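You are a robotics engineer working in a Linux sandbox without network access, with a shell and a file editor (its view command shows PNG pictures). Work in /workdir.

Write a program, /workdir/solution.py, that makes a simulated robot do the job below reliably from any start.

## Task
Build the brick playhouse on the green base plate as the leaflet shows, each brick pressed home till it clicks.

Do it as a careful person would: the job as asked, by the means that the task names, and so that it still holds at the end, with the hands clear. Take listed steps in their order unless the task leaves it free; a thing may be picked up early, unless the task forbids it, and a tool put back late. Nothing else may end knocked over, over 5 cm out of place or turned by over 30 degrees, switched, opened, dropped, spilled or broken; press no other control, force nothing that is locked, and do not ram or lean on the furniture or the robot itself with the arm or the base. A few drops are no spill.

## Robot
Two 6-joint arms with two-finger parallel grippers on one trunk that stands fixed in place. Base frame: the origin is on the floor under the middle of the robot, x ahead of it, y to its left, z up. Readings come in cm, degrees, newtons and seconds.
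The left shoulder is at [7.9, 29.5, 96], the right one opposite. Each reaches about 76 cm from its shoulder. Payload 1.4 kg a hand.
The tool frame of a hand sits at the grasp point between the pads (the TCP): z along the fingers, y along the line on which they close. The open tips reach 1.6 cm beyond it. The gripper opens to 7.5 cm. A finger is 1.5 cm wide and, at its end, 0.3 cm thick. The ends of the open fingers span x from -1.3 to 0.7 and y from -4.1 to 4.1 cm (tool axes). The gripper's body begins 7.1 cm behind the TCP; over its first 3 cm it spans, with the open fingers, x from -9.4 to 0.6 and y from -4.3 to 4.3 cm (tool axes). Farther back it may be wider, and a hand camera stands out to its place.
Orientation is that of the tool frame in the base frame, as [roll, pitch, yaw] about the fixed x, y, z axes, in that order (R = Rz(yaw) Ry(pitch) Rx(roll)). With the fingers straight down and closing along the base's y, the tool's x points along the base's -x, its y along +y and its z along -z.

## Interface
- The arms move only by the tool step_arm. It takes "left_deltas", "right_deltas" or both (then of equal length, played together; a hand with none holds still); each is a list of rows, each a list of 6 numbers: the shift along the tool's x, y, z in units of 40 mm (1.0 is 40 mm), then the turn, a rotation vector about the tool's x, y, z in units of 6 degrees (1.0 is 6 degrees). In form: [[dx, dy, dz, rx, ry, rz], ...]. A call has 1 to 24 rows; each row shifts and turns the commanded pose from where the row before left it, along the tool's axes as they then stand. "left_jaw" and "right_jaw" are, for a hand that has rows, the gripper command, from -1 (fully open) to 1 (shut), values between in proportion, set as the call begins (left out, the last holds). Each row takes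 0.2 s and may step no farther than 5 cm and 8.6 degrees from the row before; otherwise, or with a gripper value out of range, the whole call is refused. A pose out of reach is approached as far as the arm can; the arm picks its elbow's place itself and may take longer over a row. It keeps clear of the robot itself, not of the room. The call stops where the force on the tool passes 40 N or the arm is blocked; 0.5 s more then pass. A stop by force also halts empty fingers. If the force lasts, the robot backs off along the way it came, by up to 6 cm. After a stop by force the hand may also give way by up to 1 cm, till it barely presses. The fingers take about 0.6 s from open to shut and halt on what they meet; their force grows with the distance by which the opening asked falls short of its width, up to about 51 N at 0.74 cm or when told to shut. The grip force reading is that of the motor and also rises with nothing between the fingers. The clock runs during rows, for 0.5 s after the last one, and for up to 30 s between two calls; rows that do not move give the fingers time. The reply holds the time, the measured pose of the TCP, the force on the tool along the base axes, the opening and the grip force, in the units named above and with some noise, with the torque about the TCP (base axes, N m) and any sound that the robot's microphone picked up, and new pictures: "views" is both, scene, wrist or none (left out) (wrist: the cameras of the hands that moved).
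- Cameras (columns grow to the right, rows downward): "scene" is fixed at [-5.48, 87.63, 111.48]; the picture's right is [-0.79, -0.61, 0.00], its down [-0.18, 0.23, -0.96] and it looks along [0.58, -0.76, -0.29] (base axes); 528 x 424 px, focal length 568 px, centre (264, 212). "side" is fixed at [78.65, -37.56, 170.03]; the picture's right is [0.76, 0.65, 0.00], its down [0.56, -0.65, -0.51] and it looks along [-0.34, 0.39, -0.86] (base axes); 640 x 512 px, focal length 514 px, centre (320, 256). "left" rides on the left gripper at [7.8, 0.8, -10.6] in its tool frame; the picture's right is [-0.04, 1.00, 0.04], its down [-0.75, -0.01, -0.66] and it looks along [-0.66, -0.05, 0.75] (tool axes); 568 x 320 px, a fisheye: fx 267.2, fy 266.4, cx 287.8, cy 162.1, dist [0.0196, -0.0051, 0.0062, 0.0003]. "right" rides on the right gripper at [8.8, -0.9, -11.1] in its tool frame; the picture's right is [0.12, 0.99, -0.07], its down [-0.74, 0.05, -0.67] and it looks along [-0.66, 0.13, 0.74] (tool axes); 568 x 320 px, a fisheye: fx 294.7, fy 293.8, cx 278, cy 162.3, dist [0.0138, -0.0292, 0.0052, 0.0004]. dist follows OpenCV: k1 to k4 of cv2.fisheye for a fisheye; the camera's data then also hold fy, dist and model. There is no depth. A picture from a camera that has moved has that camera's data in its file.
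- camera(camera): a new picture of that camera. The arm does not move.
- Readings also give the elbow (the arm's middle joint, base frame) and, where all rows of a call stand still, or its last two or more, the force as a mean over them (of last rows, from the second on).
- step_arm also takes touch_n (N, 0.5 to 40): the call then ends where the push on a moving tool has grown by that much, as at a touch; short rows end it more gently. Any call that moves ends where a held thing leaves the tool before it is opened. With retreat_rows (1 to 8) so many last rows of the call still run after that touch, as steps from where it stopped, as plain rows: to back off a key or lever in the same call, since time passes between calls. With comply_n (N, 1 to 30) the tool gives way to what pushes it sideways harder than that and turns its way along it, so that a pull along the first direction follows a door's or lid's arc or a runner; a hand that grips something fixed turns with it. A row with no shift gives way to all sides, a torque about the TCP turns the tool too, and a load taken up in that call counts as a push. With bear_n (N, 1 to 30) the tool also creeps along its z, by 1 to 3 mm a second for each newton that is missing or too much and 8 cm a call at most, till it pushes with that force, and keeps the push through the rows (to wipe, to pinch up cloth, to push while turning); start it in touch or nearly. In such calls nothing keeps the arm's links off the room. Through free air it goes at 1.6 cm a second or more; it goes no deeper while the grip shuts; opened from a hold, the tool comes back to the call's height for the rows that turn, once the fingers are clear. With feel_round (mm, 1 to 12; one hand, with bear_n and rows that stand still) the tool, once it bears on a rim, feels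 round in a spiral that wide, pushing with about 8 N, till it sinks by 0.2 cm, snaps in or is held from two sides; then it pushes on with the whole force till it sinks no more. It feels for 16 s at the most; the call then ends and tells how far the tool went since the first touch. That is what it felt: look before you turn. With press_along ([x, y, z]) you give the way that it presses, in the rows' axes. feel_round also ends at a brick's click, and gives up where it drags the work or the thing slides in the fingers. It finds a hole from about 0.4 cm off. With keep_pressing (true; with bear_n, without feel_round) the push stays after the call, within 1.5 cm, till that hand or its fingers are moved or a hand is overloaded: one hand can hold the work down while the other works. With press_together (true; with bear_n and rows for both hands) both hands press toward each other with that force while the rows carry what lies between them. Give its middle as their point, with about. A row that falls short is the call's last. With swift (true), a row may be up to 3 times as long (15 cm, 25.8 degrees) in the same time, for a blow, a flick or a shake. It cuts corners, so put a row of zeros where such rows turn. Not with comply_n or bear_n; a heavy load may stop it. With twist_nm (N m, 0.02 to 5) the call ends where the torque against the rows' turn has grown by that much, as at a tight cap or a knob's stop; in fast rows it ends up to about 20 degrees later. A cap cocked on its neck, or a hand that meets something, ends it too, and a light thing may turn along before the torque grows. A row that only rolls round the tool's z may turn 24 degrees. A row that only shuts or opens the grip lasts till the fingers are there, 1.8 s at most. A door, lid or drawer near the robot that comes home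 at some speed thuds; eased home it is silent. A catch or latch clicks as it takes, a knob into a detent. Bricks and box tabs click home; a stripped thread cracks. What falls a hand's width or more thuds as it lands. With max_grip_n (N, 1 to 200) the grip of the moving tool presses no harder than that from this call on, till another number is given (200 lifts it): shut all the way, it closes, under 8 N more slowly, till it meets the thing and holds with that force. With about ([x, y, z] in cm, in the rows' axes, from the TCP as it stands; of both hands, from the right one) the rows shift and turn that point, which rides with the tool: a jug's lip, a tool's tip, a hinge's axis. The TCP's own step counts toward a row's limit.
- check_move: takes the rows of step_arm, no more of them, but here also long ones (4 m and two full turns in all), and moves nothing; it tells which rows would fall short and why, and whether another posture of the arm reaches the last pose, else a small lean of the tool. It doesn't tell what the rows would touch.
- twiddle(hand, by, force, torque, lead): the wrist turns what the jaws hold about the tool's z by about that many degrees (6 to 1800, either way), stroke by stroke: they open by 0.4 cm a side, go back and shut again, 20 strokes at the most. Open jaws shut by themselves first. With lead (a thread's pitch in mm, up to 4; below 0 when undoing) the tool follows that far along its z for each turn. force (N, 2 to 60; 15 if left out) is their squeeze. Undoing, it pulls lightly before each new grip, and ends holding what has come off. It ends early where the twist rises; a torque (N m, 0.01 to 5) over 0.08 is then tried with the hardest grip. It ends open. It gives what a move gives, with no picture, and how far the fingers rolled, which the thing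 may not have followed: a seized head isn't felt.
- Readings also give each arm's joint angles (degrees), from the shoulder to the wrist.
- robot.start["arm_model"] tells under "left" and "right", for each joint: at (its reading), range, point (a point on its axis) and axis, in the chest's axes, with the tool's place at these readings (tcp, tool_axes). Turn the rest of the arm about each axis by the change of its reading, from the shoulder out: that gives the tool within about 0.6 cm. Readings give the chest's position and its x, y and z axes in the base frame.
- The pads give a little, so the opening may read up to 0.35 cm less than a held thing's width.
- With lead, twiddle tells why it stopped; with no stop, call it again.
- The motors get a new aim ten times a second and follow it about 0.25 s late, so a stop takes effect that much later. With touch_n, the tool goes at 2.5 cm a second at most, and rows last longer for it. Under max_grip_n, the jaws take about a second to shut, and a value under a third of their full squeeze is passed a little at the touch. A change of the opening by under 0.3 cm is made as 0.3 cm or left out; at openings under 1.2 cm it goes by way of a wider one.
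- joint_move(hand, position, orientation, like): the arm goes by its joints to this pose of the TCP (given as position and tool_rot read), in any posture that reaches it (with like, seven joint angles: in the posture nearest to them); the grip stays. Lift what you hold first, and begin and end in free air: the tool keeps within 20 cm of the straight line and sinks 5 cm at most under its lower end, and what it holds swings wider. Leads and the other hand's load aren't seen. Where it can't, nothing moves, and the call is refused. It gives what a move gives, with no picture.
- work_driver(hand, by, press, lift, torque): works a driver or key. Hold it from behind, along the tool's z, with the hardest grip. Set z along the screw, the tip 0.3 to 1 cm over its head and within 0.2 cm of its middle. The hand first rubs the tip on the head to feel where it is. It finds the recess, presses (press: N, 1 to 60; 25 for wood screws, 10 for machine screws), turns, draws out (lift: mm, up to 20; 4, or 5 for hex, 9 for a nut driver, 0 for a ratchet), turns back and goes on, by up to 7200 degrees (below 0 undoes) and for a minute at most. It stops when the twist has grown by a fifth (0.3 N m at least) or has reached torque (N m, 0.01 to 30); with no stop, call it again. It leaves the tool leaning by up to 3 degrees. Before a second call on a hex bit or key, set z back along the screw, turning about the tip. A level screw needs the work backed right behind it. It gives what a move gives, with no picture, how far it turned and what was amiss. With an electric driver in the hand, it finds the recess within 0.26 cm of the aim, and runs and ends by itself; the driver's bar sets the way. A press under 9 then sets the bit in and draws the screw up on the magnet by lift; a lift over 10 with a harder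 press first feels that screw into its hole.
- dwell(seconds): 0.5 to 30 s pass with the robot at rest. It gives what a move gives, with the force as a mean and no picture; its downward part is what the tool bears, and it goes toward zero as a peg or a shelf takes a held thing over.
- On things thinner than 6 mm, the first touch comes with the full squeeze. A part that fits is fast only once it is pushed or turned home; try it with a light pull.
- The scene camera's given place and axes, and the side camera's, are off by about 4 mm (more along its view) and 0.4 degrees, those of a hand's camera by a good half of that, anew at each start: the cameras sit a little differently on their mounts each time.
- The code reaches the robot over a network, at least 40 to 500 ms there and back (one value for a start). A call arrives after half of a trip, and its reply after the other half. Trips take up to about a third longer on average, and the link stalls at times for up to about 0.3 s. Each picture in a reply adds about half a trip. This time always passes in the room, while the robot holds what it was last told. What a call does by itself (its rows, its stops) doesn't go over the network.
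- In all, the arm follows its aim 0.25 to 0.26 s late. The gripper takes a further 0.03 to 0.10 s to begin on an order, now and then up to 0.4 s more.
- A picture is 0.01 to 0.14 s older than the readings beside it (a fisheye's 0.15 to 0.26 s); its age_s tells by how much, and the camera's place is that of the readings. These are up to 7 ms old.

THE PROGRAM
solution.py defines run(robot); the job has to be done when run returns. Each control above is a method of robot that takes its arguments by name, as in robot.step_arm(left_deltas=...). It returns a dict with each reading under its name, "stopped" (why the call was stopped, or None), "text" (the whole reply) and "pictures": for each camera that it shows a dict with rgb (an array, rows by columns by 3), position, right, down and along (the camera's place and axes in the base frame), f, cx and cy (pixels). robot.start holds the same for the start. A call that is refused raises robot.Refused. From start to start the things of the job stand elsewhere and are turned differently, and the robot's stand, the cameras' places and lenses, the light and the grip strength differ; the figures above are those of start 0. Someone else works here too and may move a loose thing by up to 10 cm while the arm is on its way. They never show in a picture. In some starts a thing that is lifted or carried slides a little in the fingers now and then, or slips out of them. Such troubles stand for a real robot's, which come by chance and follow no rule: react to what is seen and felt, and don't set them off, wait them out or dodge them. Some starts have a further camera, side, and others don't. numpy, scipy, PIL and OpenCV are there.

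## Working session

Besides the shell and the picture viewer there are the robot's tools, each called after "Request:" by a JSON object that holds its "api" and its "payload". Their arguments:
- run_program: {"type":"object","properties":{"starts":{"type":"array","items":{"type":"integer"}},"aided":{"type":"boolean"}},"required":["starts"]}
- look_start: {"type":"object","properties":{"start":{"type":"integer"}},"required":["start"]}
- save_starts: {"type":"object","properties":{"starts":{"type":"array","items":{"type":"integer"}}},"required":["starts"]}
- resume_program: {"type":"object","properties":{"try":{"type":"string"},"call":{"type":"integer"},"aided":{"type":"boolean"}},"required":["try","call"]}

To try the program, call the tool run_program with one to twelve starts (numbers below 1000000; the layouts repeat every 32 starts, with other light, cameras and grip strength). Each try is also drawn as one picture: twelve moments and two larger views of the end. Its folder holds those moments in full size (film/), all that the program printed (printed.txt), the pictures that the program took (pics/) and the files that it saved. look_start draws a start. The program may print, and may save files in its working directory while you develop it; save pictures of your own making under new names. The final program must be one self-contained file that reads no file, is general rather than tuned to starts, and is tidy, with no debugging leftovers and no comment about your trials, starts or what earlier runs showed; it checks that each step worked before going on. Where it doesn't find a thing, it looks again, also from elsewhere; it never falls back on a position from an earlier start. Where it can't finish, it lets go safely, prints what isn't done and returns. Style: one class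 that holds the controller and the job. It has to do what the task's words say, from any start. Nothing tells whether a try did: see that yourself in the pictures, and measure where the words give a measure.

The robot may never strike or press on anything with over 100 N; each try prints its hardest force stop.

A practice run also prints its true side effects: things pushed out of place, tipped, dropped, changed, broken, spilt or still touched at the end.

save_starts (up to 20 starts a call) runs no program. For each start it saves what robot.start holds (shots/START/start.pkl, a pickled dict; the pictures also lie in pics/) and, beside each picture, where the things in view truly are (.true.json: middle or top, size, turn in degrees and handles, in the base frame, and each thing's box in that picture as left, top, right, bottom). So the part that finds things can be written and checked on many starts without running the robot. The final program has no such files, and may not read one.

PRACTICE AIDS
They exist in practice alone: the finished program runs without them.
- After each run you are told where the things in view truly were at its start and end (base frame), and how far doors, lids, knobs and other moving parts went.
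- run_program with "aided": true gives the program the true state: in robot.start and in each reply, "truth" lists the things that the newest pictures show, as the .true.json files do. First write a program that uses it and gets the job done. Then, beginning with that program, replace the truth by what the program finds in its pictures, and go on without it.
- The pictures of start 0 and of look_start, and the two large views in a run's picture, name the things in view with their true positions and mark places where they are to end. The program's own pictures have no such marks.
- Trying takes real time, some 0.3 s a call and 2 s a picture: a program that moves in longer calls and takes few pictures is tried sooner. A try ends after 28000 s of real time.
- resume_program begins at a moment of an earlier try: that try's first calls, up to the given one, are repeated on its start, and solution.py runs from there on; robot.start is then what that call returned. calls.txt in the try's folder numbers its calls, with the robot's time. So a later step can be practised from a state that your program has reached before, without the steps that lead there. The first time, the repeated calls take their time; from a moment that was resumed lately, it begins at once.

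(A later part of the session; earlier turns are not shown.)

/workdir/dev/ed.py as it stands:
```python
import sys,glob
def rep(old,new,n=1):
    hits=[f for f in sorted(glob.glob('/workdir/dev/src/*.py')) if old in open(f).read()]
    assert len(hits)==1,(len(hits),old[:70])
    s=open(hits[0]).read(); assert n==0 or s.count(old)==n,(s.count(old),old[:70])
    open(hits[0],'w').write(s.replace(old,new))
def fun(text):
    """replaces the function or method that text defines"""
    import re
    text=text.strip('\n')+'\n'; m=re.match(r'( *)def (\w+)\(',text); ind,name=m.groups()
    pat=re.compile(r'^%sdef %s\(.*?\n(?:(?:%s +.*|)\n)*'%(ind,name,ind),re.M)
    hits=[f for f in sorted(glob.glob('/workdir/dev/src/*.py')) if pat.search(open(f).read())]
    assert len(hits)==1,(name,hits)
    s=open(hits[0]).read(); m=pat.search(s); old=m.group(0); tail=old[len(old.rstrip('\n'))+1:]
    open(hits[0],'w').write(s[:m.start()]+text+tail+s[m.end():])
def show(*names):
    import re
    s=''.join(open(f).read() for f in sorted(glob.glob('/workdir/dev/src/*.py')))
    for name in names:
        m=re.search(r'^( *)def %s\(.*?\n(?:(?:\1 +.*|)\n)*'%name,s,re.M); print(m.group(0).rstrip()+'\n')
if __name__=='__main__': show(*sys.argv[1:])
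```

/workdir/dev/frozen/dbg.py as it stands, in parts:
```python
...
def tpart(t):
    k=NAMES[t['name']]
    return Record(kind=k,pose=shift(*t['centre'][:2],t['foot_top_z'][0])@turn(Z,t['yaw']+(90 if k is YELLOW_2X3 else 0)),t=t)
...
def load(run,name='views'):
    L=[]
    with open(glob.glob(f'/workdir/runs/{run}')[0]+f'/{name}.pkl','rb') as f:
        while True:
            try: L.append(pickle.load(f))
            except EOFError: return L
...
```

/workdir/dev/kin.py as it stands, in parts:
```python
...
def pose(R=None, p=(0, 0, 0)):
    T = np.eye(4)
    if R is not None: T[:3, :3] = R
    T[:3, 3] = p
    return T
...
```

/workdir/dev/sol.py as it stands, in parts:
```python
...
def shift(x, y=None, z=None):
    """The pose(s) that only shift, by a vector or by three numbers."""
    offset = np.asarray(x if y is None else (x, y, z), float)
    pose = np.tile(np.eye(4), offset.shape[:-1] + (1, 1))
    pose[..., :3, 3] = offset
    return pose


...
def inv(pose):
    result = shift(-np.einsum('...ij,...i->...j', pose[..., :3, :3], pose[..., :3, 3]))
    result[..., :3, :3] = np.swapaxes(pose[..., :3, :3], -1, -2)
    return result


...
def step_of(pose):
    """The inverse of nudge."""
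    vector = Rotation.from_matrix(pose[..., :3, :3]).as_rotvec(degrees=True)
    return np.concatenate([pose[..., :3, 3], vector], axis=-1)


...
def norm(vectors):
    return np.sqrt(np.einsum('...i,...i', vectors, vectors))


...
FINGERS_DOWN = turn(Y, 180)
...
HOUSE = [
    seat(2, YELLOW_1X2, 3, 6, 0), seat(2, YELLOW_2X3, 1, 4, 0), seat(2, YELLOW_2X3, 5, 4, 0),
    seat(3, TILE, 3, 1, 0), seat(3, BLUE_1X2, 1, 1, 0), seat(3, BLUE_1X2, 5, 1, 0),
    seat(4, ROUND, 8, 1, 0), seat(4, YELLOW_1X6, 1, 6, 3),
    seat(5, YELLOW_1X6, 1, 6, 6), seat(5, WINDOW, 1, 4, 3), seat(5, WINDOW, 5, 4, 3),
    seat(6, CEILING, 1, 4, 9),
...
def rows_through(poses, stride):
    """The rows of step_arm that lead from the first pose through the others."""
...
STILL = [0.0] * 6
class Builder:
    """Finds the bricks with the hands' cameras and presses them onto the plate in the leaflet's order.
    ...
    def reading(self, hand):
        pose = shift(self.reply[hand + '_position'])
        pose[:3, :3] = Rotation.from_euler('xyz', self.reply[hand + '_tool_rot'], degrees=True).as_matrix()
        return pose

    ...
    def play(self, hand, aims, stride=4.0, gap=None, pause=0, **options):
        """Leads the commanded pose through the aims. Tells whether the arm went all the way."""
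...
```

```bash
cd /workdir; awk '/=== 7 /,0' runs/042_start362/log.txt | grep -v "held sc\| seat " | cut -c1-170 | head -90; ./hops 042_start362:7 042_start362:8 042_start362:9 042_start362:10; python - <<'EOF'
import sys; sys.path.insert(0,'/workdir/dev')
from dbg import *
for i,p in enumerate(HOUSE): print(i,p.kind.name,p.pose[:3,3],p.step)
EOF
```

```text
[280|91] === 7 yellow 1x6 brick t 611.9 cpu 40 min 20.5
[280|91] pick yellow 1x6 brick [ 42.55 -26.71  75.1 ] lean 0 sc 0.91
[289|92]   grip right sc 0.95 slant 0 miss [-0.03  0.04  0.11] {'left': -0.28, 'right': 0.0}
[300|95]      heard click
[300|95]   engaged True ['click'] slant 0
[304|96]   due 0 HOME ['click'] 0
[304|96] === 8 yellow 1x6 brick t 655.7 cpu 42 min 21.9
[304|96] pick yellow 1x6 brick [ 34.16 -16.54  75.56] lean 0 sc 0.84
[308|97]   grip right sc 0.93 slant 0 miss [0.06 0.03 0.07] {'left': -0.28, 'right': 0.0}
[316|100]      heard click
[316|100]   engaged True ['click'] slant 0
[320|101]   due 0 HOME ['click'] 0
[320|101] === 9 white window t 686.5 cpu 44 min 23.1
[320|101] pick white window [33.28 17.   75.96] lean 0 sc 0.92
[325|102]   grip left sc 0.91 slant 11 miss [0.1  0.02 0.08] {'left': -0.28, 'right': 0.0}
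[336|105]   engaged True ['click'] slant 12
[340|106]   due 0 HOME ['click'] 0
[340|106] === 10 white window t 728.6 cpu 46 min 24.6
[340|106] pick white window [33.73 33.76 76.17] lean 0 sc 0.91
[346|107]   grip left sc 0.92 slant 0 miss [ 0.23 -0.03  0.04] {'left': -0.28, 'right': 0.0}
[347|107]      heard pop
[358|111]      heard click
[358|111]   engaged True ['click'] slant 0
[362|113]   off 0.02 [ 0.04 -0.01  0.04] left slant 4
[366|115]   off 0.03 [ 0.05 -0.01  0.04] left slant 4
[366|115]   due 1 HOME ['click'] 1
   !! stopped stopped in row 12 (left hand): the force on the tool passed its limit at 42 N (the readings are from after the stop); the commanded pose is now the measured
   !! stopped None ["left hand out of reach, approached as far as the arm can: row 1 (row 1: the arm can't take that pose from this posture; short by 0.0 cm and 3.0 degre
[371|116]   AGAIN 2 due 1
[372|117]      heard click
[373|117]      heard pop, click
[375|117]   AGAIN 10 due 0
[375|117] === 11 white 3x6 plate t 796.0 cpu 49 min 27.2
[375|117] pick white 3x6 plate [51.41 20.11 74.35] lean 0 sc 0.84
[384|118]   grip left sc 0.93 slant 0 miss [-0.46 -0.15 -0.17] {'left': -0.42, 'right': 0.0}
[392|121]      heard pop
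[420|150]   engaged False ['pop'] slant 6
[422|152]   STICKS False
step 6: the white 3x6 plate does not go onto its studs; trying again
[458|184]   engaged False [] slant 5
[461|186]   STICKS True
[465|188]   off inf None left slant 0
step 6: the white 3x6 plate has not clicked; trying again
[495|198] pick white 3x6 plate [ 28.46 -48.83  75.66] lean 29 sc 0.61
step 6: the white 3x6 plate is not where it was; trying again
[577|228] pick white 3x6 plate [37.61 -0.15 75.55] lean 161 sc 0.72
step 6: the white 3x6 plate is not where it was; trying again
[607|237] pick white 3x6 plate [49.06 11.67 75.62] lean 175 sc 0.82
[614|238]   grip left sc 0.82 slant 37 miss [-0.7  -0.36 -0.66] {'left': -1.23, 'right': 0.0}
[617|239]   put down [ 39.27 -27.39  79.29] lean 89 tip 0
   !! stopped None ["left hand out of reach, approached as far as the arm can: row 1 (row 1: the arm can't take that pose from this posture; short by 0.0 cm and 4.0 degre
[624|240] pick white 3x6 plate [ 39.32 -27.71  79.29] lean 89 sc 0.80
step 6: the white 3x6 plate is not where it was; trying again
[628|241] pick white 3x6 plate [ 41.03 -35.68  75.5 ] lean 179 sc 0.82
[636|242]   grip right sc 0.81 slant 33 miss [ 0.1   0.01 -0.56] {'left': -1.23, 'right': -0.51}
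[639|243]   put down [35.9  12.36 79.29] lean 89 tip 0
[646|244] pick white 3x6 plate [35.96 12.68 79.29] lean 89 sc 0.80
step 6: the white 3x6 plate is not where it was; trying again
[650|245] pick white 3x6 plate [35.99 17.91 74.9 ] lean 179 sc 0.82
   !! stopped stopped in row 10 (left hand): the force on the tool passed its limit at 40 N (the readings are from after the stop); the commanded pose is now the measured
step 6: the left arm was stopped: stopped in row 10 (left hand): the force on the tool passed its limit at 40 N (the readings are from after the stop); the commanded pose
[656|247] pick white 3x6 plate [36.7  17.68 74.79] lean 179 sc 0.82
[668|249]   grip left sc 0.82 slant 33 miss [0.23 0.06 0.57] {'left': -1.23, 'right': -0.51}
[671|250]   put down [35.63 18.99 79.14] lean 89 tip 0
[678|251] pick white 3x6 plate [35.68 18.67 79.14] lean 89 sc 0.80
step 6: the white 3x6 plate is not where it was; trying again
[680|252] pick white 3x6 plate [35.96 13.56 75.11] lean 179 sc 0.81
[693|253]   grip left sc 0.82 slant 33 miss [ 0.19 -0.01  0.4 ] {'left': -0.92, 'right': -0.51}
[696|254]   put down [ 39.24 -24.4   79.14] lean 89 tip 0
[704|255] pick white 3x6 plate [ 39.19 -24.71  79.14] lean 89 sc 0.80
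step 6: the white 3x6 plate is not where it was; trying again
[708|256] pick white 3x6 plate [ 38.03 -29.19  75.36] lean 179 sc 0.83
[715|257]   grip right sc 0.82 slant 33 miss [-0.19 -0.12 -0.08] {'left': -0.92, 'right': -0.59}
[718|258]   put down [35.63 18.36 79.14] lean 89 tip 0
[726|259] pick white 3x6 plate [35.68 18.67 79.14] lean 89 sc 0.80
step 6: the white 3x6 plate is not where it was; trying again
EXC KeyboardInterrupt()
[730|260] END built 11 t 1782.6 cpu 116 MB 462
042_start362:7 === 7 yellow 1x6 brick pic< 95 : -34,21/208 -2,2/26 click
042_start362:8 === 8 yellow 1x6 brick pic< 100 : -23,-18/211 -4,4/15 click
042_start362:9 01] === 9 white window pic< 105 : -28,23/112 3,0/31
042_start362:10 6] === 10 white window pic< 111 : pop -28,-5/193 16,7/30 1,-1/13 click click pop, click
0 yellow 1x2 brick [-1.6   4.    0.64] 2
1 yellow 2x3 brick [-4.8   2.4   0.64] 2
2 yellow 2x3 brick [1.6  2.4  0.64] 2
3 grey tile [-1.6  -3.2   0.64] 3
4 blue 1x2 brick [-4.8  -4.    0.64] 3
5 blue 1x2 brick [ 1.6  -4.    0.64] 3
6 red round brick [ 6.4  -3.2   0.64] 4
7 yellow 1x6 brick [-1.6   4.    2.56] 4
8 yellow 1x6 brick [-1.6   4.    4.48] 5
9 white window [-4.8   0.8   2.56] 5
10 white window [1.6  0.8  2.56] 5
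11 white 3x6 plate [-1.6  2.4  6.4] 6
12 yellow 2x3 brick [-1.6   2.4   7.04] 7
13 orange slope [-4.8   2.4   7.04] 7
14 orange slope [1.6  2.4  7.04] 7
15 orange slope [-3.2   2.4   8.96] 8
16 orange slope [0.   2.4  8.96] 8
17 dark grey 2x2 brick [-1.6   3.2  10.88] 9
```

```bash
cd /workdir && dev/cl 042_start362 331 394 | cut -c1-190; dev/pv 042_start362:104,105,106,108,110,114,115,116,119,120,121,122 raw >/dev/null; cd dev; python ed.py press_again clicks_due clicked
```

```text
331 l 0 [40.8 -3.8 81.5] lag [-0.1 -0.1  0.9] sl 15 gap 3.08 F [ 3. -1. -1.] slack 37   
332 l 1 [40.7 -3.8 81.6] lag [-0.1 -0.2  0.8] sl 16 gap 3.08 F [ 3. -3. -0.] slack 39   
333 l 1 [40.6 -3.9 81.5] lag [-0.1 -0.3  0.7] sl 16 gap 3.08 F [-3.  3.  0.] slack 39   
334 l 10 [40.6 -3.9 80.6] lag [-0.7  0.3 -0.6] sl 13 gap 3.08 F [0. 0. 4.] slack 39   
336 l 7 [40.6 -3.8 80.3] lag [-0.6  0.5 -1.1] sl 13 gap 3.08 F [ 0. -1.  5.] slack 38   
337 l 1 [40.7 -3.8 80.4] lag [-0. -0.  0.] sl 15 gap 3.08 F [-3.  2.  2.] slack 41   
338 l 0 [40.7 -3.9 80.2] lag [-0.1  0.   0.2] sl 15 gap 4.8 F [-1.  0.  1.] slack 41 {'gap': np.float64(4.8)}  
339 l 1 [40.6 -3.8 84. ] lag [ 0.1 -0.1  0.8] sl 15 gap 4.8 F [-3.  2. -3.] slack 34   
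340 l 0 [40.7 -3.7 83.9] lag [ 0.1 -0.1  0.8] sl 15 gap 4.8 F [-0.  0. -1.] slack 34   
341 l 19 [33.9 33.6 82.1] lag [ 0.2 -0.1  0.3] sl 3 gap 4.8 F [ 0. -1.  2.] slack 29 {'gap': np.float64(4.71)}  
342 l 0 [33.9 33.5 82.2] lag [ 0.1 -0.   0.3] sl 3 gap 4.8 F [-1.  0.  1.] slack 43   
343 l 2 [34.1 33.2 80.6] lag [ 0.  -0.1  0.2] sl 3 gap 4.8 F [-2. -0.  1.] slack 42 {'gap': np.float64(4.67)}  
344 l 1 [34.  33.1 80.6] lag [ 0.2 -0.   0.3] sl 3 gap 4.8 F [-1.  0.  0.] slack 42   
345 l 1 [34.1 33.1 80.7] lag [ 0.2 -0.1  0.4] sl 3 gap 4.8 F [-1.  0.  1.] slack 43   
346 l 1 [34.4 33.1 77.3] lag [ 0.  -0.   0.3] sl 3 gap 4.8 F [ 5.  1. -1.] slack 40   
347 l 0 [34.3 33.1 77.2] lag [0.1 0.  0.4] sl 3 gap 3.08 F [ 1. -0.  0.] slack 40 {'gap': 0} pop 
348 l 1 [34.  33.  79.7] lag [0.3 0.  0.5] sl 3 gap 3.08 F [ 0.  0. -0.] slack 42   
349 l 0 [34.  33.  79.7] lag [0.3 0.  0.5] sl 3 gap 3.08 F [ 0.  0. -1.] slack 42   
350 l 24 [44.6  1.9 82.1] lag [-0.1 -0.1  0.5] sl 3 gap 3.08 F [ 2. -1.  0.] slack 6   
351 l 0 [44.6  1.9 82.1] lag [-0.1 -0.1  0.5] sl 3 gap 3.08 F [ 1. -1.  0.] slack 13   
352 l 1 [44.4  2.1 81. ] lag [ 0.1 -0.2  0.7] sl 3 gap 3.08 F [ 5. -4. -1.] slack 16   
353 l 1 [44.7  1.9 81.6] lag [-0.1 -0.   0.3] sl 3 gap 3.08 F [-2.  3.  0.] slack 16   
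354 l 1 [44.5  1.9 81.2] lag [-0.1  0.1  0.3] sl 3 gap 3.08 F [ 7. -5. -1.] slack 16   
355 l 1 [44.6  2.1 81. ] lag [-0.1  0.   0.5] sl 3 gap 3.08 F [ 7. -6. -1.] slack 16   
356 l 10 [44.4  2.2 80.4] lag [-0.2  0.1 -0.7] sl 2 gap 3.08 F [-2.  2.  2.] slack 17   
357 l 12 [44.6  1.9 80.3] lag [-0.3  0.2 -0.6] sl 2 gap 3.08 F [ 3. -2.  4.] slack 15   
358 l 7 [44.6  2.  79.9] lag [-0.3  0.2 -0.8] sl 2 gap 3.08 F [-4.  2.  3.] slack 18  click 
359 l 1 [44.6  2.  80. ] lag [-0.  -0.   0.1] sl 3 gap 3.08 F [-9.  5.  1.] slack 18   
360 l 0 [44.6  2.  79.8] lag [-0.  -0.   0.3] sl 3 gap 4.77 F [-2.  1.  1.] slack 18 {'gap': np.float64(4.8)}  
361 l 1 [44.5  2.2 83.3] lag [ 0.1 -0.2  0.9] sl 3 gap 4.77 F [-8.  5. -1.] slack 10   
362 l 0 [44.5  2.2 83.4] lag [ 0.1 -0.2  0.9] sl 3 gap 4.77 F [-1.  1. -1.] slack 10   
363 l 1 [45.   1.9 83.9] lag [-0.  -0.1  0.8] sl 8 gap 0.0 F [ 2. -2.  0.] slack 20 {'gap': 0}  
364 l 6 [45.   1.7 83. ] lag [-0.   0.1  0.5] sl 8 gap 0.0 F [ 8. -5. -1.] slack 23   
365 l 1 [45.   2.  84.9] lag [-0.  -0.1  0.8] sl 8 gap 0.0 F [-2.  1. -0.] slack 17   
366 l 0 [45.1  2.  85.3] lag [-0.1 -0.1  0.4] sl 8 gap 7.48 F [-2.  1. -0.] slack 17 {'gap': 7.5}  
367 l 1 [44.3  2.7 82.7] lag [-1.   0.1 -1.8] sl 3 gap 0.0 F [ 7. -4.  8.] slack 22 {'gap': 0}  
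368 l 1 [44.2  2.6 82.5] lag [-1.9  0.4 -3.8] sl 1 gap 0.0 F [ 4. -1. 13.] slack 23   
369 l 6 [43.9  3.1 82.8] lag [-2.7  0.4 -7.6] sl 2 gap 0.0 F [-1.  1.  2.] slack 26   stopped in row 12 (left hand): the force on the tool passed its limit at 42 N (the readings are from aft
370 l 1 [44.1  2.8 82.6] lag [-0.8 -0.  -0.8] sl 3 gap 0.0 F [-7.  6.  7.] slack 20   
371 l 0 [44.3  3.  83. ] lag [0. 0. 0.] sl 5 gap 7.5 F [-1. -1. -1.] slack 20 {'gap': 7.5}  ["left hand out of reach, approached as far as the arm can: row 1 (row 1: the arm can't take that 
372 l 1 [43.7  1.3 82. ] lag [1.1 0.4 2.7] sl 8 gap 3.08 F [-8.  7. -0.] slack 20 {'gap': 0} click 
373 l 6 [44.6  1.7 82.3] lag [1.3 0.6 3.1] sl 8 gap 3.08 F [ 6. -4. -2.] slack 18  pop, click 
374 l 1 [43.8  1.4 82.6] lag [1.  0.4 3.2] sl 8 gap 3.08 F [-7.  6. -1.] slack 18   
375 l 0 [44.   1.1 83.2] lag [0.8 0.6 2.6] sl 8 gap 7.46 F [-1.  0.  1.] slack 18 {'gap': 7.5}  
376 l 15 [50.2 19.9 76.9] lag [1.  0.8 2.4] sl 3 gap 6.56 F [-2.  0.  1.] slack 17 {'gap': np.float64(6.6)}  
377 l 0 [50.2 19.9 76.9] lag [1.  0.8 2.4] sl 3 gap 6.56 F [-0.  0.  0.] slack 31   
378 l 2 [51.1 18.8 76.1] lag [0.6 0.6 1.7] sl 3 gap 6.56 F [-2.  0.  2.] slack 27 {'gap': np.float64(6.6)}  
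379 l 1 [51.2 19.2 76.9] lag [0.9 0.8 2.5] sl 2 gap 6.56 F [-2.  1.  0.] slack 25   
380 l 1 [51.1 18.8 75.7] lag [-0.   0.6 -1.4] sl 1 gap 6.56 F [ 2. -0. 14.] slack 34   
381 l 1 [51.  18.9 75.8] lag [0.7 0.5 0. ] sl 3 gap 6.56 F [-4.  2. 11.] slack 33   
382 l 1 [51.2 19.2 75.8] lag [1.1 0.7 0.1] sl 2 gap 6.51 F [-4. -1.  8.] slack 31   
383 l 1 [51.2 19.2 75.8] lag [1.5 0.9 0.1] sl 3 gap 6.51 F [-4. -1.  9.] slack 31   
384 l 1 [51.2 19.2 75.8] lag [1.8 1.  0.2] sl 3 gap 6.51 F [ 4. -4.  9.] slack 32   
385 l 0 [51.6 19.3 75.8] lag [1.5 1.  0.2] sl 3 gap 4.69 F [ 0. -1.  9.] slack 32 {'gap': 0}  
386 l 1 [50.6 18.8 76. ] lag [0.9 0.5 2.8] sl 3 gap 4.69 F [ 3. -0. -2.] slack 29   
387 l 0 [50.6 18.8 76. ] lag [0.9 0.5 2.8] sl 3 gap 4.69 F [ 3. -1.  0.] slack 29   
389 l 27 [40.6 -0.7 82.8] lag [1.  0.8 1.8] sl 3 gap 4.69 F [ 2. -2.  6.] slack 15   
390 l 0 [40.6 -0.7 82.8] lag [1.  0.8 1.8] sl 3 gap 4.69 F [ 1. -1.  4.] slack 23   
391 l 10 [41.2 -0.6 82.7] lag [0.6 1.5 0.5] sl 1 gap 4.69 F [-1. -0.  6.] slack 23   
392 l 12 [41.4 -0.7 82.7] lag [0.4 1.6 0.5] sl 1 gap 4.69 F [-1. -1.  5.] slack 21  pop 
393 l 12 [41.3 -0.7 82.7] lag [0.4 1.6 0.5] sl 1 gap 4.69 F [ 0. -0.  7.] slack 21   
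394 l 12 [41.4 -0.7 82.7] lag [0.3 1.6 0.5] sl 1 gap 4.69 F [ 0. -0.  7.] slack 21   
    def press_again(self, places):
        """Takes the next step in pressing bricks of which one has popped loose. Tells whether that is over."""
        if self.clicks_due() <= 0 or not places:
            return True
        place = places.pop(0)
        for top in self.built[::-1]:
            point, half = (inv(top.pose) @ place.pose)[:2, 3], top.kind.size[:2] / 2
            if (np.abs(point) < half + 0.1).all():
                break
        point = np.clip(point, PITCH / 2 - half, half - PITCH / 2) * (top.kind is not SLOPE)
        self.press_down(self.over_top(top, *point)[0], top.kind, 1 if top is place else 2)
        return False

    def clicks_due(self):
        """How many clicks are still to be heard at this seat: its brick's own, and one more for each pop."""
        heard = self.sounds[self.old_sounds:]
        return 1 + heard.count('pop') - heard.count('click')

    def clicked(self):
        """Whether the last sound since the last brick came down on the house is a click."""
        return self.sounds[self.landing.sounds:][-1:] == ['click']
```

View /workdir/v/a.png

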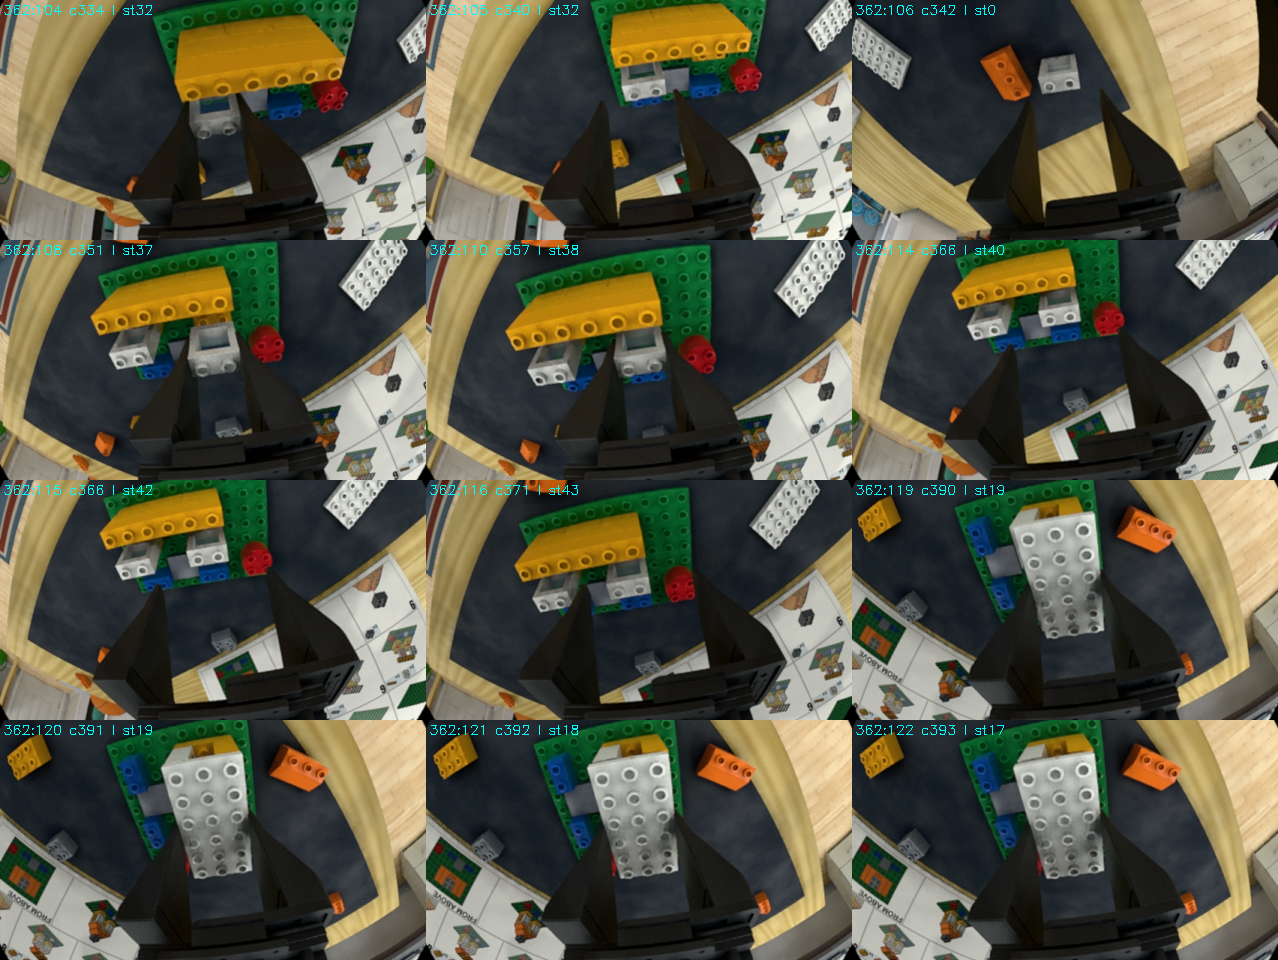

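```bash
cd /workdir/dev && cat > /tmp/t5.py <<'EOF'
import sys; sys.path.insert(0,'/workdir/dev')
from dbg import *
C={c['n']:c for c in load('042_start362','calls')}
for n in (347,369,371): print(n,C[n]['reply']['text'][:700].replace('\n',' | '),'\n   ...',C[n]['reply']['text'][-200:].replace('\n',' | '),'\n')
L=load('042_start362')
for i in (100,105,108,114,116,119,121,150):
    T=L[i]['reply'].get('truth',[]); P=[t for t in T if 'base' in t['name']]
    if not P: continue
    p=tpart(P[0]).pose
    print(i,L[i]['call'],p[:3,3],' '.join('%s%s'%(t['name'][:3],(inv(p)@np.r_[t['centre'],1])[:3].round(2).tolist()) for t in T if norm(np.array(t['centre'][:2])-p[:2,3])<9))
EOF
python /tmp/t5.py; grep -c "out of reach" ../runs/0{36,37,38,39,42}_*/log.txt | grep -v ":0"; python ed.py travel settle leading park picture pushing_aim clearance costs
```

```text
347 time: 740.1 | left_position: [34.3, 33.07, 77.21] | left_tool_rot: [-178.4, 3.2, -110.9] | left_wrist_force: [0.9, -0.4, 0.2] | left_mean force: [1.92, 0.24, 0.34] | left_moment: [-0.01, 0.0, 0.01] | left_finger_gap: 3.08 | left_gripper_force: 50.3 | left_joint angles: [-12.6, 23.6, 0.0, 128.2, 25.1, 91.8, 56.5] | left_elbow: [18.28, 32.7, 120.21] | right_position: [24.26, -49.94, 100.84] | right_tool_rot: [178.2, -0.3, 134.4] | right_wrist_force: [1.7, -0.9, 0.4] | right_mean force: [0.89, -1.16, 0.49] | right_moment: [-0.05, -0.02, -0.01] | right_finger_gap: 3.17 | right_gripper_force: 0.0 | right_joint angles: [-48.2, 9.8, 0.0, 87.5, 83.0, 88.2, -2.6] | right_elbow: [10.3, -34.79, 122.0] | left joints allow a turn about the t 
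   ... bow: [10.3, -34.79, 122.0] | left joints allow a turn about the tool's z of: [190.0, -60.0] | chest position: [0.03, -0.01, 96.0] | chest axes: [[1.0, 0.0, 0.0], [0.0, 1.0, 0.0], [0.0, 0.0, 1.0]] | heard: pop 

369 time: 784.1 | left_position: [43.87, 3.07, 82.76] | left_tool_rot: [177.6, 5.4, 146.6] | left_wrist_force: [-1.0, 1.2, 1.6] | left_moment: [0.1, -0.02, 0.02] | left_finger_gap: 0.0 | left_gripper_force: 0.0 | left_joint angles: [36.1, 55.4, 0.0, 57.2, 62.1, 92.7, 2.7] | left_elbow: [25.22, 16.0, 110.98] | right_position: [24.25, -49.96, 100.84] | right_tool_rot: [178.2, -0.3, 134.4] | right_wrist_force: [0.1, 0.4, -0.8] | right_moment: [-0.01, -0.01, 0.02] | right_finger_gap: 3.17 | right_gripper_force: 0.1 | right_joint angles: [-48.3, 9.8, 0.0, 87.5, 83.0, 88.2, -2.7] | right_elbow: [10.3, -34.9, 122.0] | left joints allow a turn about the tool's z of: [120.0, -120.0] | chest position: [0.03, -0.01, 96.0] | chest axes: [[1.0,  
   ... ]] | stops so far: 1, the hardest at 42 N | stopped in row 12 (left hand): the force on the tool passed its limit at 42 N (the readings are from after the stop); the commanded pose is now the measured one 

371 time: 787.2 | left_position: [44.29, 3.05, 83.03] | left_tool_rot: [177.4, 5.1, 146.8] | left_wrist_force: [-0.9, -0.6, -0.7] | left_mean force: [-1.06, 0.87, 0.04] | left_moment: [0.01, -0.02, -0.03] | left_finger_gap: 7.5 | left_gripper_force: 0.0 | left_joint angles: [35.9, 56.8, 0.0, 54.1, 64.2, 92.8, 2.7] | left_elbow: [25.52, 15.91, 110.49] | left hand out of reach, approached as far as the arm can: row 1 (row 1: the arm can't take that pose from this posture; short by 0.0 cm and 3.0 degrees) | right_position: [24.25, -49.96, 100.84] | right_tool_rot: [178.2, -0.3, 134.4] | right_wrist_force: [0.8, 0.9, 0.4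] | right_mean force: [0.16, -0.02, -0.07] | right_moment: [0.0, -0.02, -0.01] | right_finger_gap: 3.17 | right_gr 
   ... left joints allow a turn about the tool's z of: [120.0, -120.0] | chest position: [0.03, -0.01, 96.0] | chest axes: [[1.0, 0.0, 0.0], [0.0, 1.0, 0.0], [0.0, 0.0, 1.0]] | stops so far: 1, the hardest at 42 N 

100 320 [44.3  0.7 74.1] gre[0.0, 0.0, 0.6] yel[4.84, -2.28, 1.8] yel[-1.57, -2.4, 1.8] yel[1.63, -3.93, 1.8] gre[1.62, 3.25, 1.0] blu[4.78, 4.05, 1.9] blu[-1.6, 4.07, 1.8] yel[1.63, -3.93, 3.8] red[-6.37, 3.21, 1.8] yel[1.63, -3.93, 5.7]
105 340 [44.6  1.  74.1] gre[0.0, 0.0, 0.6] yel[4.81, -2.42, 1.8] yel[-1.57, -2.4, 1.8] yel[1.6, -4.07, 1.8] gre[1.68, 3.17, 1.0] blu[4.83, 3.96, 1.9] blu[-1.55, 3.99, 1.8] yel[1.6, -4.07, 3.8] red[-6.37, 3.21, 1.8] yel[1.6, -4.07, 5.7] whi[4.75, -0.81, 4.8]
108 351 [44.6  1.  74.1] gre[0.0, 0.0, 0.6] yel[4.81, -2.42, 1.8] yel[-1.57, -2.4, 1.8] yel[1.6, -4.07, 1.8] gre[1.68, 3.17, 1.0] blu[4.83, 3.96, 1.9] blu[-1.55, 3.99, 1.8] yel[1.6, -4.07, 3.8] red[-6.37, 3.21, 1.8] yel[1.6, -4.07, 5.7] whi[-1.55, -0.73, 6.7] whi[4.75, -0.81, 4.8]
114 366 [44.6  1.  74.1] gre[0.0, 0.0, 0.6] yel[4.81, -2.42, 1.8] yel[-1.57, -2.4, 1.8] yel[1.55, -3.99, 1.8] gre[1.62, 3.25, 1.0] blu[4.78, 4.05, 1.9] blu[-1.6, 4.07, 1.8] yel[1.55, -3.99, 3.8] red[-6.37, 3.21, 1.8] yel[1.55, -3.99, 5.7] whi[-1.63, -0.78, 4.7] whi[4.75, -0.81, 4.8]
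116 371 [44.6  1.  74.1] gre[0.0, 0.0, 0.6] yel[4.81, -2.42, 1.8] yel[-1.57, -2.4, 1.8] yel[1.63, -3.93, 1.8] gre[1.62, 3.25, 1.0] blu[4.78, 4.05, 1.9] blu[-1.6, 4.07, 1.8] yel[1.63, -3.93, 3.8] red[-6.37, 3.21, 1.8] yel[1.63, -3.93, 5.7] whi[-1.63, -0.78, 4.7] whi[4.75, -0.81, 4.8]
119 390 [44.3  0.4 74.1] gre[0.0, 0.0, 0.6] yel[4.81, -2.42, 1.8] yel[-1.57, -2.4, 1.8] yel[1.63, -3.93, 1.8] gre[1.62, 3.25, 1.0] blu[4.78, 4.05, 1.9] blu[-1.6, 4.07, 1.8] yel[1.63, -3.93, 3.8] red[-6.37, 3.21, 1.8] yel[1.63, -3.93, 5.7] whi[-1.63, -0.78, 4.7] whi[4.83, -0.75, 4.7] whi[1.8, -2.88, 7.4]
121 392 [44.3  0.4 74.1] gre[0.0, 0.0, 0.6] yel[4.81, -2.42, 1.8] yel[-1.57, -2.4, 1.8] yel[1.63, -3.93, 1.8] gre[1.62, 3.25, 1.0] blu[4.78, 4.05, 1.9] blu[-1.6, 4.07, 1.8] yel[1.63, -3.93, 3.8] red[-6.37, 3.21, 1.8] yel[1.63, -3.93, 5.7] whi[-1.6, -0.65, 4.8] whi[4.83, -0.75, 4.7] whi[1.6, -2.18, 7.4]
150 420 [44.4  0.3 74.1] gre[0.0, 0.0, 0.6] yel[4.81, -2.42, 1.8] yel[-1.57, -2.4, 1.8] yel[1.55, -3.99, 1.8] gre[1.59, 3.12, 1.0] blu[4.83, 3.96, 1.9] blu[-1.55, 3.99, 1.8] yel[1.55, -3.99, 3.8] red[-6.37, 3.21, 1.8] yel[1.55, -3.99, 5.7] whi[-1.59, -0.29, 4.8] whi[4.8, -0.89, 4.7] whi[1.64, -2.63, 7.4]
../runs/038_start345/log.txt:2
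../runs/039_start355/log.txt:4
../runs/039_start360/log.txt:2
../runs/042_start362/log.txt:2
    def travel(self, hand, goal, gap=None):
        """Goes to a pose by the shortest way that keeps the hand and its load well clear of things."""
        if goal is not PARKED[hand]:
            self.park(OTHER[hand])
            self.working = hand
        points = hand_points(round(max(gap or 0, self.gap(hand))), 2)
        if self.held and self.held.hand == hand:
            points = np.vstack([points, apply(self.held.pose, self.held.kind.edges[::3, 0])])
        best = None
        for path in routes(hand, self.reading(hand), reading_for(hand, goal, self.errors[hand])):
            room = np.full(len(path), 3.0)
            if self.mat:
                room = self.clearance(apply(true_pose(hand, path, self.errors[hand]), points)).min(axis=1)
            cost = (norm(np.diff(path[:, :3, 3], axis=0)).sum() + 10 * (np.maximum(2.5 - room, 0) ** 2).sum()
                    + 1000 * max(min(room[0], room[-1], 1.2) - room.min(), 0))
            if best is None or cost < best.cost:
                best = Record(cost=cost, path=path, room=room)
            if room.min() > 2.5:
                break
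        if best.room.min() < min(best.room[0], best.room[-1], 0.5) - 0.3:
            raise RuntimeError(f'there is no clear way for the {hand} arm')
        self.follow(hand, true_pose(hand, best.path[1:], self.errors[hand]), gap=gap)

    def settle(self, hand, goal, aside=0.06, upward=0.15):
        """Corrects the aim, against the joints' friction and sag, till the tool is at the goal."""
        wanted = reading_for(hand, goal, self.errors[hand])
        for _ in range(7):
            miss = (wanted - self.reading(hand))[:3] @ (0, 0, TIP, 1)
            if norm(miss[:2]) < aside and abs(miss[2]) < upward:
                break
            joints = joints_for(hand, np.array([self.aim[hand], wanted, self.reading(hand)]))
            aim = tool_pose(hand, joints[0] + 0.85 * (joints[1] - joints[2]))
            if norm((aim - wanted)[:3, 3]) > 2 or not self.play(hand, [aim], stride=0.3):
                break

    def leading(self, hand, goal):
        """The aim for a short move to a goal: it keeps the lead that the present aim has on the reading."""
        wanted = reading_for(hand, goal, self.errors[hand])
        joints = joints_for(hand, np.array([self.aim[hand], wanted, self.reading(hand)]))
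        return true_pose(hand, tool_pose(hand, joints[0] + joints[1] - joints[2]), self.errors[hand])

    def park(self, hand):
        if hand not in self.parked:
            self.travel(hand, PARKED[hand])
            self.parked.add(hand)

    def picture(self, hand, loaded=False):
        """The last call's picture, or else a new one. Where it shows the plate, that tells of the arm's errors."""
        if hand not in self.reply['pictures']:
            self.play(hand, [], pause=1, views='wrist')
        view = make_view(self.reply['pictures'][hand], self.tool(hand),
                         self.mount[hand] @ nudge(self.errors[hand][7:]), self.gap(hand))
        view.hand, view.reading = hand, self.camera_reading(hand) @ inv(self.mount[hand])
        self.locate(view)
        pose, view.plate_studs = self.track_plate(view)
        if self.plate is None and not view.plate_studs:
            return view
        view.plate = inv(view.pose) @ (pose if view.plate_studs else self.plate)
        if view.plate_studs >= 25 and not loaded:
            self.sightings.append(Record(hand=hand, reading=view.reading, mount=self.mount[hand], plate=view.plate,
                                         touches=self.touches))
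            del self.sightings[25:-25]
            self.errors = arm_errors(self.sightings, self.errors)
            self.locate(view)
        pose = view.pose @ view.plate
        detail, central = detail_at(view, pose[:3, 3]), unit(view.plate[:3, 3])[2] > 0.85
        doubt = 5 if detail < 6 else 0 if detail > 8 and central else 2
        if view.plate_studs and (self.mat is None or norm((pose - self.plate)[:2, 3]) > doubt):
            self.plate = shift(pose[:3, 3]) @ turn(Z, heading(pose[:3, 0]))
            if self.mat:
                self.mat.pose[2, 3] += (pose[2, 3] - self.mat.pose[2, 3]) / (4 if self.palette else 2)
        return view

def pushing_aim(hand, pose, point, force):
    """The aim at which the joints' springs, held at pose, push with force at a point of the tool."""
    joints = joints_for(hand, pose)
    places = apply(tool_pose(hand, joints + 0.01 * np.eye(7, 6)), point[None])[:, 0]
    levers = (places[:6] - places[6]) / np.radians(0.01) / 100
    return tool_pose(hand, joints + np.degrees(levers @ force / JOINT_SPRING))

    def clearance(self, points):
        return np.minimum(room_clearance(self.mat, points), part_clearance(self.house() + self.loose, points))

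    def costs(self, hand, poses):
        """What speaks against each pose of a hand; also, that something has gone wrong there before."""
        failures = sum(alike(attempt.pose, poses) for attempt in self.failed if attempt.hand == hand)
        return hand_costs(hand, self.errors[hand], self.mat, poses) + REGRIP * failures
```

```bash
cd /workdir; grep -h "out of reach" runs/038_start345/log.txt runs/039_start355/log.txt | cut -c1-260; cat > solution.py <<'EOF'
import sys; sys.path.insert(0,'/workdir/dev/frozen')
from sol import *
def run(robot):
    np.set_printoptions(precision=2,suppress=True)
    b=Builder(robot); h='left'
    def show(s):
        d=step_of(inv(b.aim[h])@b.reading(h)); print(s,b.reading(h)[:3,3],'lag',(b.aim[h]-b.reading(h))[:3,3],d[3:],re.findall('.*out of reach.*',b.reply['text']),b.reply['time'])
    def raw(goal):
        b.reply=robot.step_arm(left_deltas=rows_through([b.aim[h],goal],3)+[STILL]); b.aim[h]=goal
    home=shift(45,25,92)@FINGERS_DOWN
    b.play(h,[home]); show('home')
    raw(shift(25,0,0)@home); show('far')
    raw(home); show('back, nominal aim')
    r=b.reply
    b.aim[h]=b.reading(h)
    b.reply=robot.joint_move(hand=h,position=r[h+'_position'],orientation=r[h+'_tool_rot'],like=r[h+'_joint angles']); show('joint_move')
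    print(b.reply['text'][-300:], list(b.reply))
    raw(shift(0,5,0)@home); show('aside')
    raw(home); show('home')
    raw(shift(25,0,0)@home); show('far')
    r=b.reply
    b.aim[h]=b.reading(h)
    try:
        b.reply=robot.joint_move(hand=h,position=r[h+'_position'],orientation=r[h+'_tool_rot'],like=r[h+'_joint angles']); show('joint_move')
    except robot.Refused as e: print('refused',e)
    raw(home); show('home')
EOF
python dev/ed.py short_of_stretch 2>/dev/null || (cd dev; python ed.py short_of_stretch)
```

```text
step 2: the seat is out of reach with this grip on the yellow 2x3 brick; trying again
step 3: the seat is out of reach with this grip on the blue 1x2 brick; trying again
   !! stopped None ["right hand out of reach, approached as far as the arm can: row 6 (row 6: the arm would meet the robot's body; short by 1.6 cm and 6.0 degrees)"]
step 5: the right arm was stopped: out of reach; trying again
   !! stopped None ["left hand out of reach, approached as far as the arm can: row 1 (row 1: the arm would meet the robot's body; short by 0.9 cm and 2.0 degrees)"]
step 5: the left arm was stopped: out of reach; trying again
def short_of_stretch(hand, pose):
    """The pose, drawn in if it would stretch the arm so far that the elbow might fold the wrong way."""
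    joints = joints_for(hand, pose)
    return tool_pose(hand, joints + max(JOINT_LOW[2] - 8 - joints[2], 0) * np.array([0, -0.5, 1, -0.5, 0, 0]))
```

Request:
{"api": "run_program", "payload": {"starts": [0], "aided": true}}

```text
start 0: the program ran to its end; ended at 12 s after 9 calls; force stops 0; side effects: none; picture: runs/043_start0/film.png
truly, at the start (base frame, cm): green base plate middle [50.9, 14.0, 75.4], turned 3.0 degrees; yellow two-by-three brick middle [57.6, 41.1, 76.1], turned 176.0 degrees; yellow two-by-three brick middle [47.8, 47.5, 76.1], turned -63.0 degrees; yellow one-by-two brick middle [61.5, 24.8, 76.1], turned 116.0 degrees; grey two-by-two building tile middle [58.7, -17.5, 75.2], turned 94.0 degrees; blue one-by-two brick middle [50.7, 53.2, 76.1], turned -179.0 degrees; blue one-by-two brick middle [40.3, 53.0, 76.1], turned -67.0 degrees; yellow one-by-six brick middle [40.9, -20.6, 76.1], turned 94.0 degrees; red round brick middle [56.9, -32.8, 75.2], turned 162.0 degrees; yellow one-by-six brick middle [40.5, -4.9, 76.1], turned 65.0 degrees; white one-by-two window frame middle [40.5, 43.2, 77.0], turned -112.0 degrees; white one-by-two window frame middle [35.8, 17.5, 76.1], turned 80.0 degrees; white three-by-six building plate middle [39.8, 28.9, 75.4], turned -103.0 degrees; yellow two-by-three brick middle [47.7, -16.0, 76.1], turned 30.0 degrees; orange two-by-three sloped brick middle [52.7, -4.1, 76.1], turned 142.0 degrees; orange two-by-three sloped brick middle [33.0, -17.9, 75.2], turned -165.0 degrees
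truly, at the end (base frame, cm): green base plate middle [50.9, 14.0, 75.4], turned 3.0 degrees; yellow two-by-three brick middle [57.6, 41.1, 76.1], turned 176.0 degrees; yellow two-by-three brick middle [47.8, 47.5, 76.1], turned -63.0 degrees; yellow one-by-two brick middle [61.5, 24.8, 76.1], turned 116.0 degrees; grey two-by-two building tile middle [58.7, -17.5, 75.2], turned 94.0 degrees; blue one-by-two brick middle [50.7, 53.2, 76.1], turned -179.0 degrees; blue one-by-two brick middle [40.3, 53.0, 76.1], turned -67.0 degrees; yellow one-by-six brick middle [40.9, -20.6, 76.1], turned 94.0 degrees; red round brick middle [56.9, -32.8, 75.2], turned 162.0 degrees; yellow one-by-six brick middle [40.5, -4.9, 76.1], turned 65.0 degrees; white one-by-two window frame middle [40.5, 43.2, 77.0], turned -112.0 degrees; white one-by-two window frame middle [35.8, 17.5, 76.1], turned 80.0 degrees; white three-by-six building plate middle [39.8, 28.9, 75.4], turned -103.0 degrees; yellow two-by-three brick middle [47.7, -16.0, 76.1], turned 30.0 degrees; orange two-by-three sloped brick middle [52.7, -4.1, 76.1], turned 142.0 degrees; orange two-by-three sloped brick middle [33.0, -17.9, 75.2], turned -165.0 degrees
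home [44.64 25.03 92.06] lag [ 0.36 -0.03 -0.06] [-0.1  0.7 -0.2] [] 1.4
far [49.88 25.   92.18] lag [20.12  0.   -0.18] [-0.  -0.2 -0.2] ['left hand out of reach, approached as far as the arm can: row 2 (row 2: joint 4 at its end (1 is at the shoulder); short by 0.7 cm and 0.0 degrees)'] 2.4
back, nominal aim [24.97 25.04 91.83] lag [20.03 -0.04  0.17] [ 0.1 -0.1  0. ] [] 5.0
joint_move [24.98 25.05 91.83] lag [-0.01 -0.01  0.  ] [0. 0. 0.] [] 5.8
 [-0.4, -0.1, -0.3]
right_moment: [-0.01, 0.02, -0.01]
right_finger_gap: 7.5
right_gripper_force: 0.0
right_joint angles: [-24.2, 5.4, 0.0, 102.8, 71.6, 90.6, -24.2]
right_elbow: [10.11, -31.8, 122.3]
chest position: [-0.01, 0.01, 96.0]
chest axes: [[1.0, 0.0, 0.0], [0.0, 1.0, 0.0], [0.0, 0.0, 1.0]] ['stopped', 'text', 'time', 'left_position', 'left_tool_rot', 'left_wrist_force', 'left_moment', 'left_finger_gap', 'left_gripper_force', 'left_joint angles', 'left_elbow', 'right_position', 'right_tool_rot', 'right_wrist_force', 'right_moment', 'right_finger_gap', 'right_gripper_force', 'right_joint angles', 'right_elbow', 'chest position', 'chest axes', 'truth', 'pictures']
aside [44.91 29.87 92.02] lag [ 0.09  0.13 -0.02] [-0.1 -0.2 -0.1] [] 8.0
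home [45.02 25.05 92.06] lag [-0.02 -0.05 -0.06] [ 0.  -0.2  0.2] [] 9.2
far [49.84 25.05 91.99] lag [20.16 -0.05  0.01] [ 0.   0.1 -0.1] ['left hand out of reach, approached as far as the arm can: row 2 (row 2: joint 4 at its end (1 is at the shoulder); short by 0.6 cm and 0.0 degrees)'] 10.2
joint_move [49.83 25.1  91.87] lag [ 0.01 -0.05  0.12] [ 0.  -0.  -0.1] [] 11.0
home [44.96 25.1  91.67] lag [ 0.04 -0.1   0.33] [-0.   0.4  0.1] [] 12.2
```

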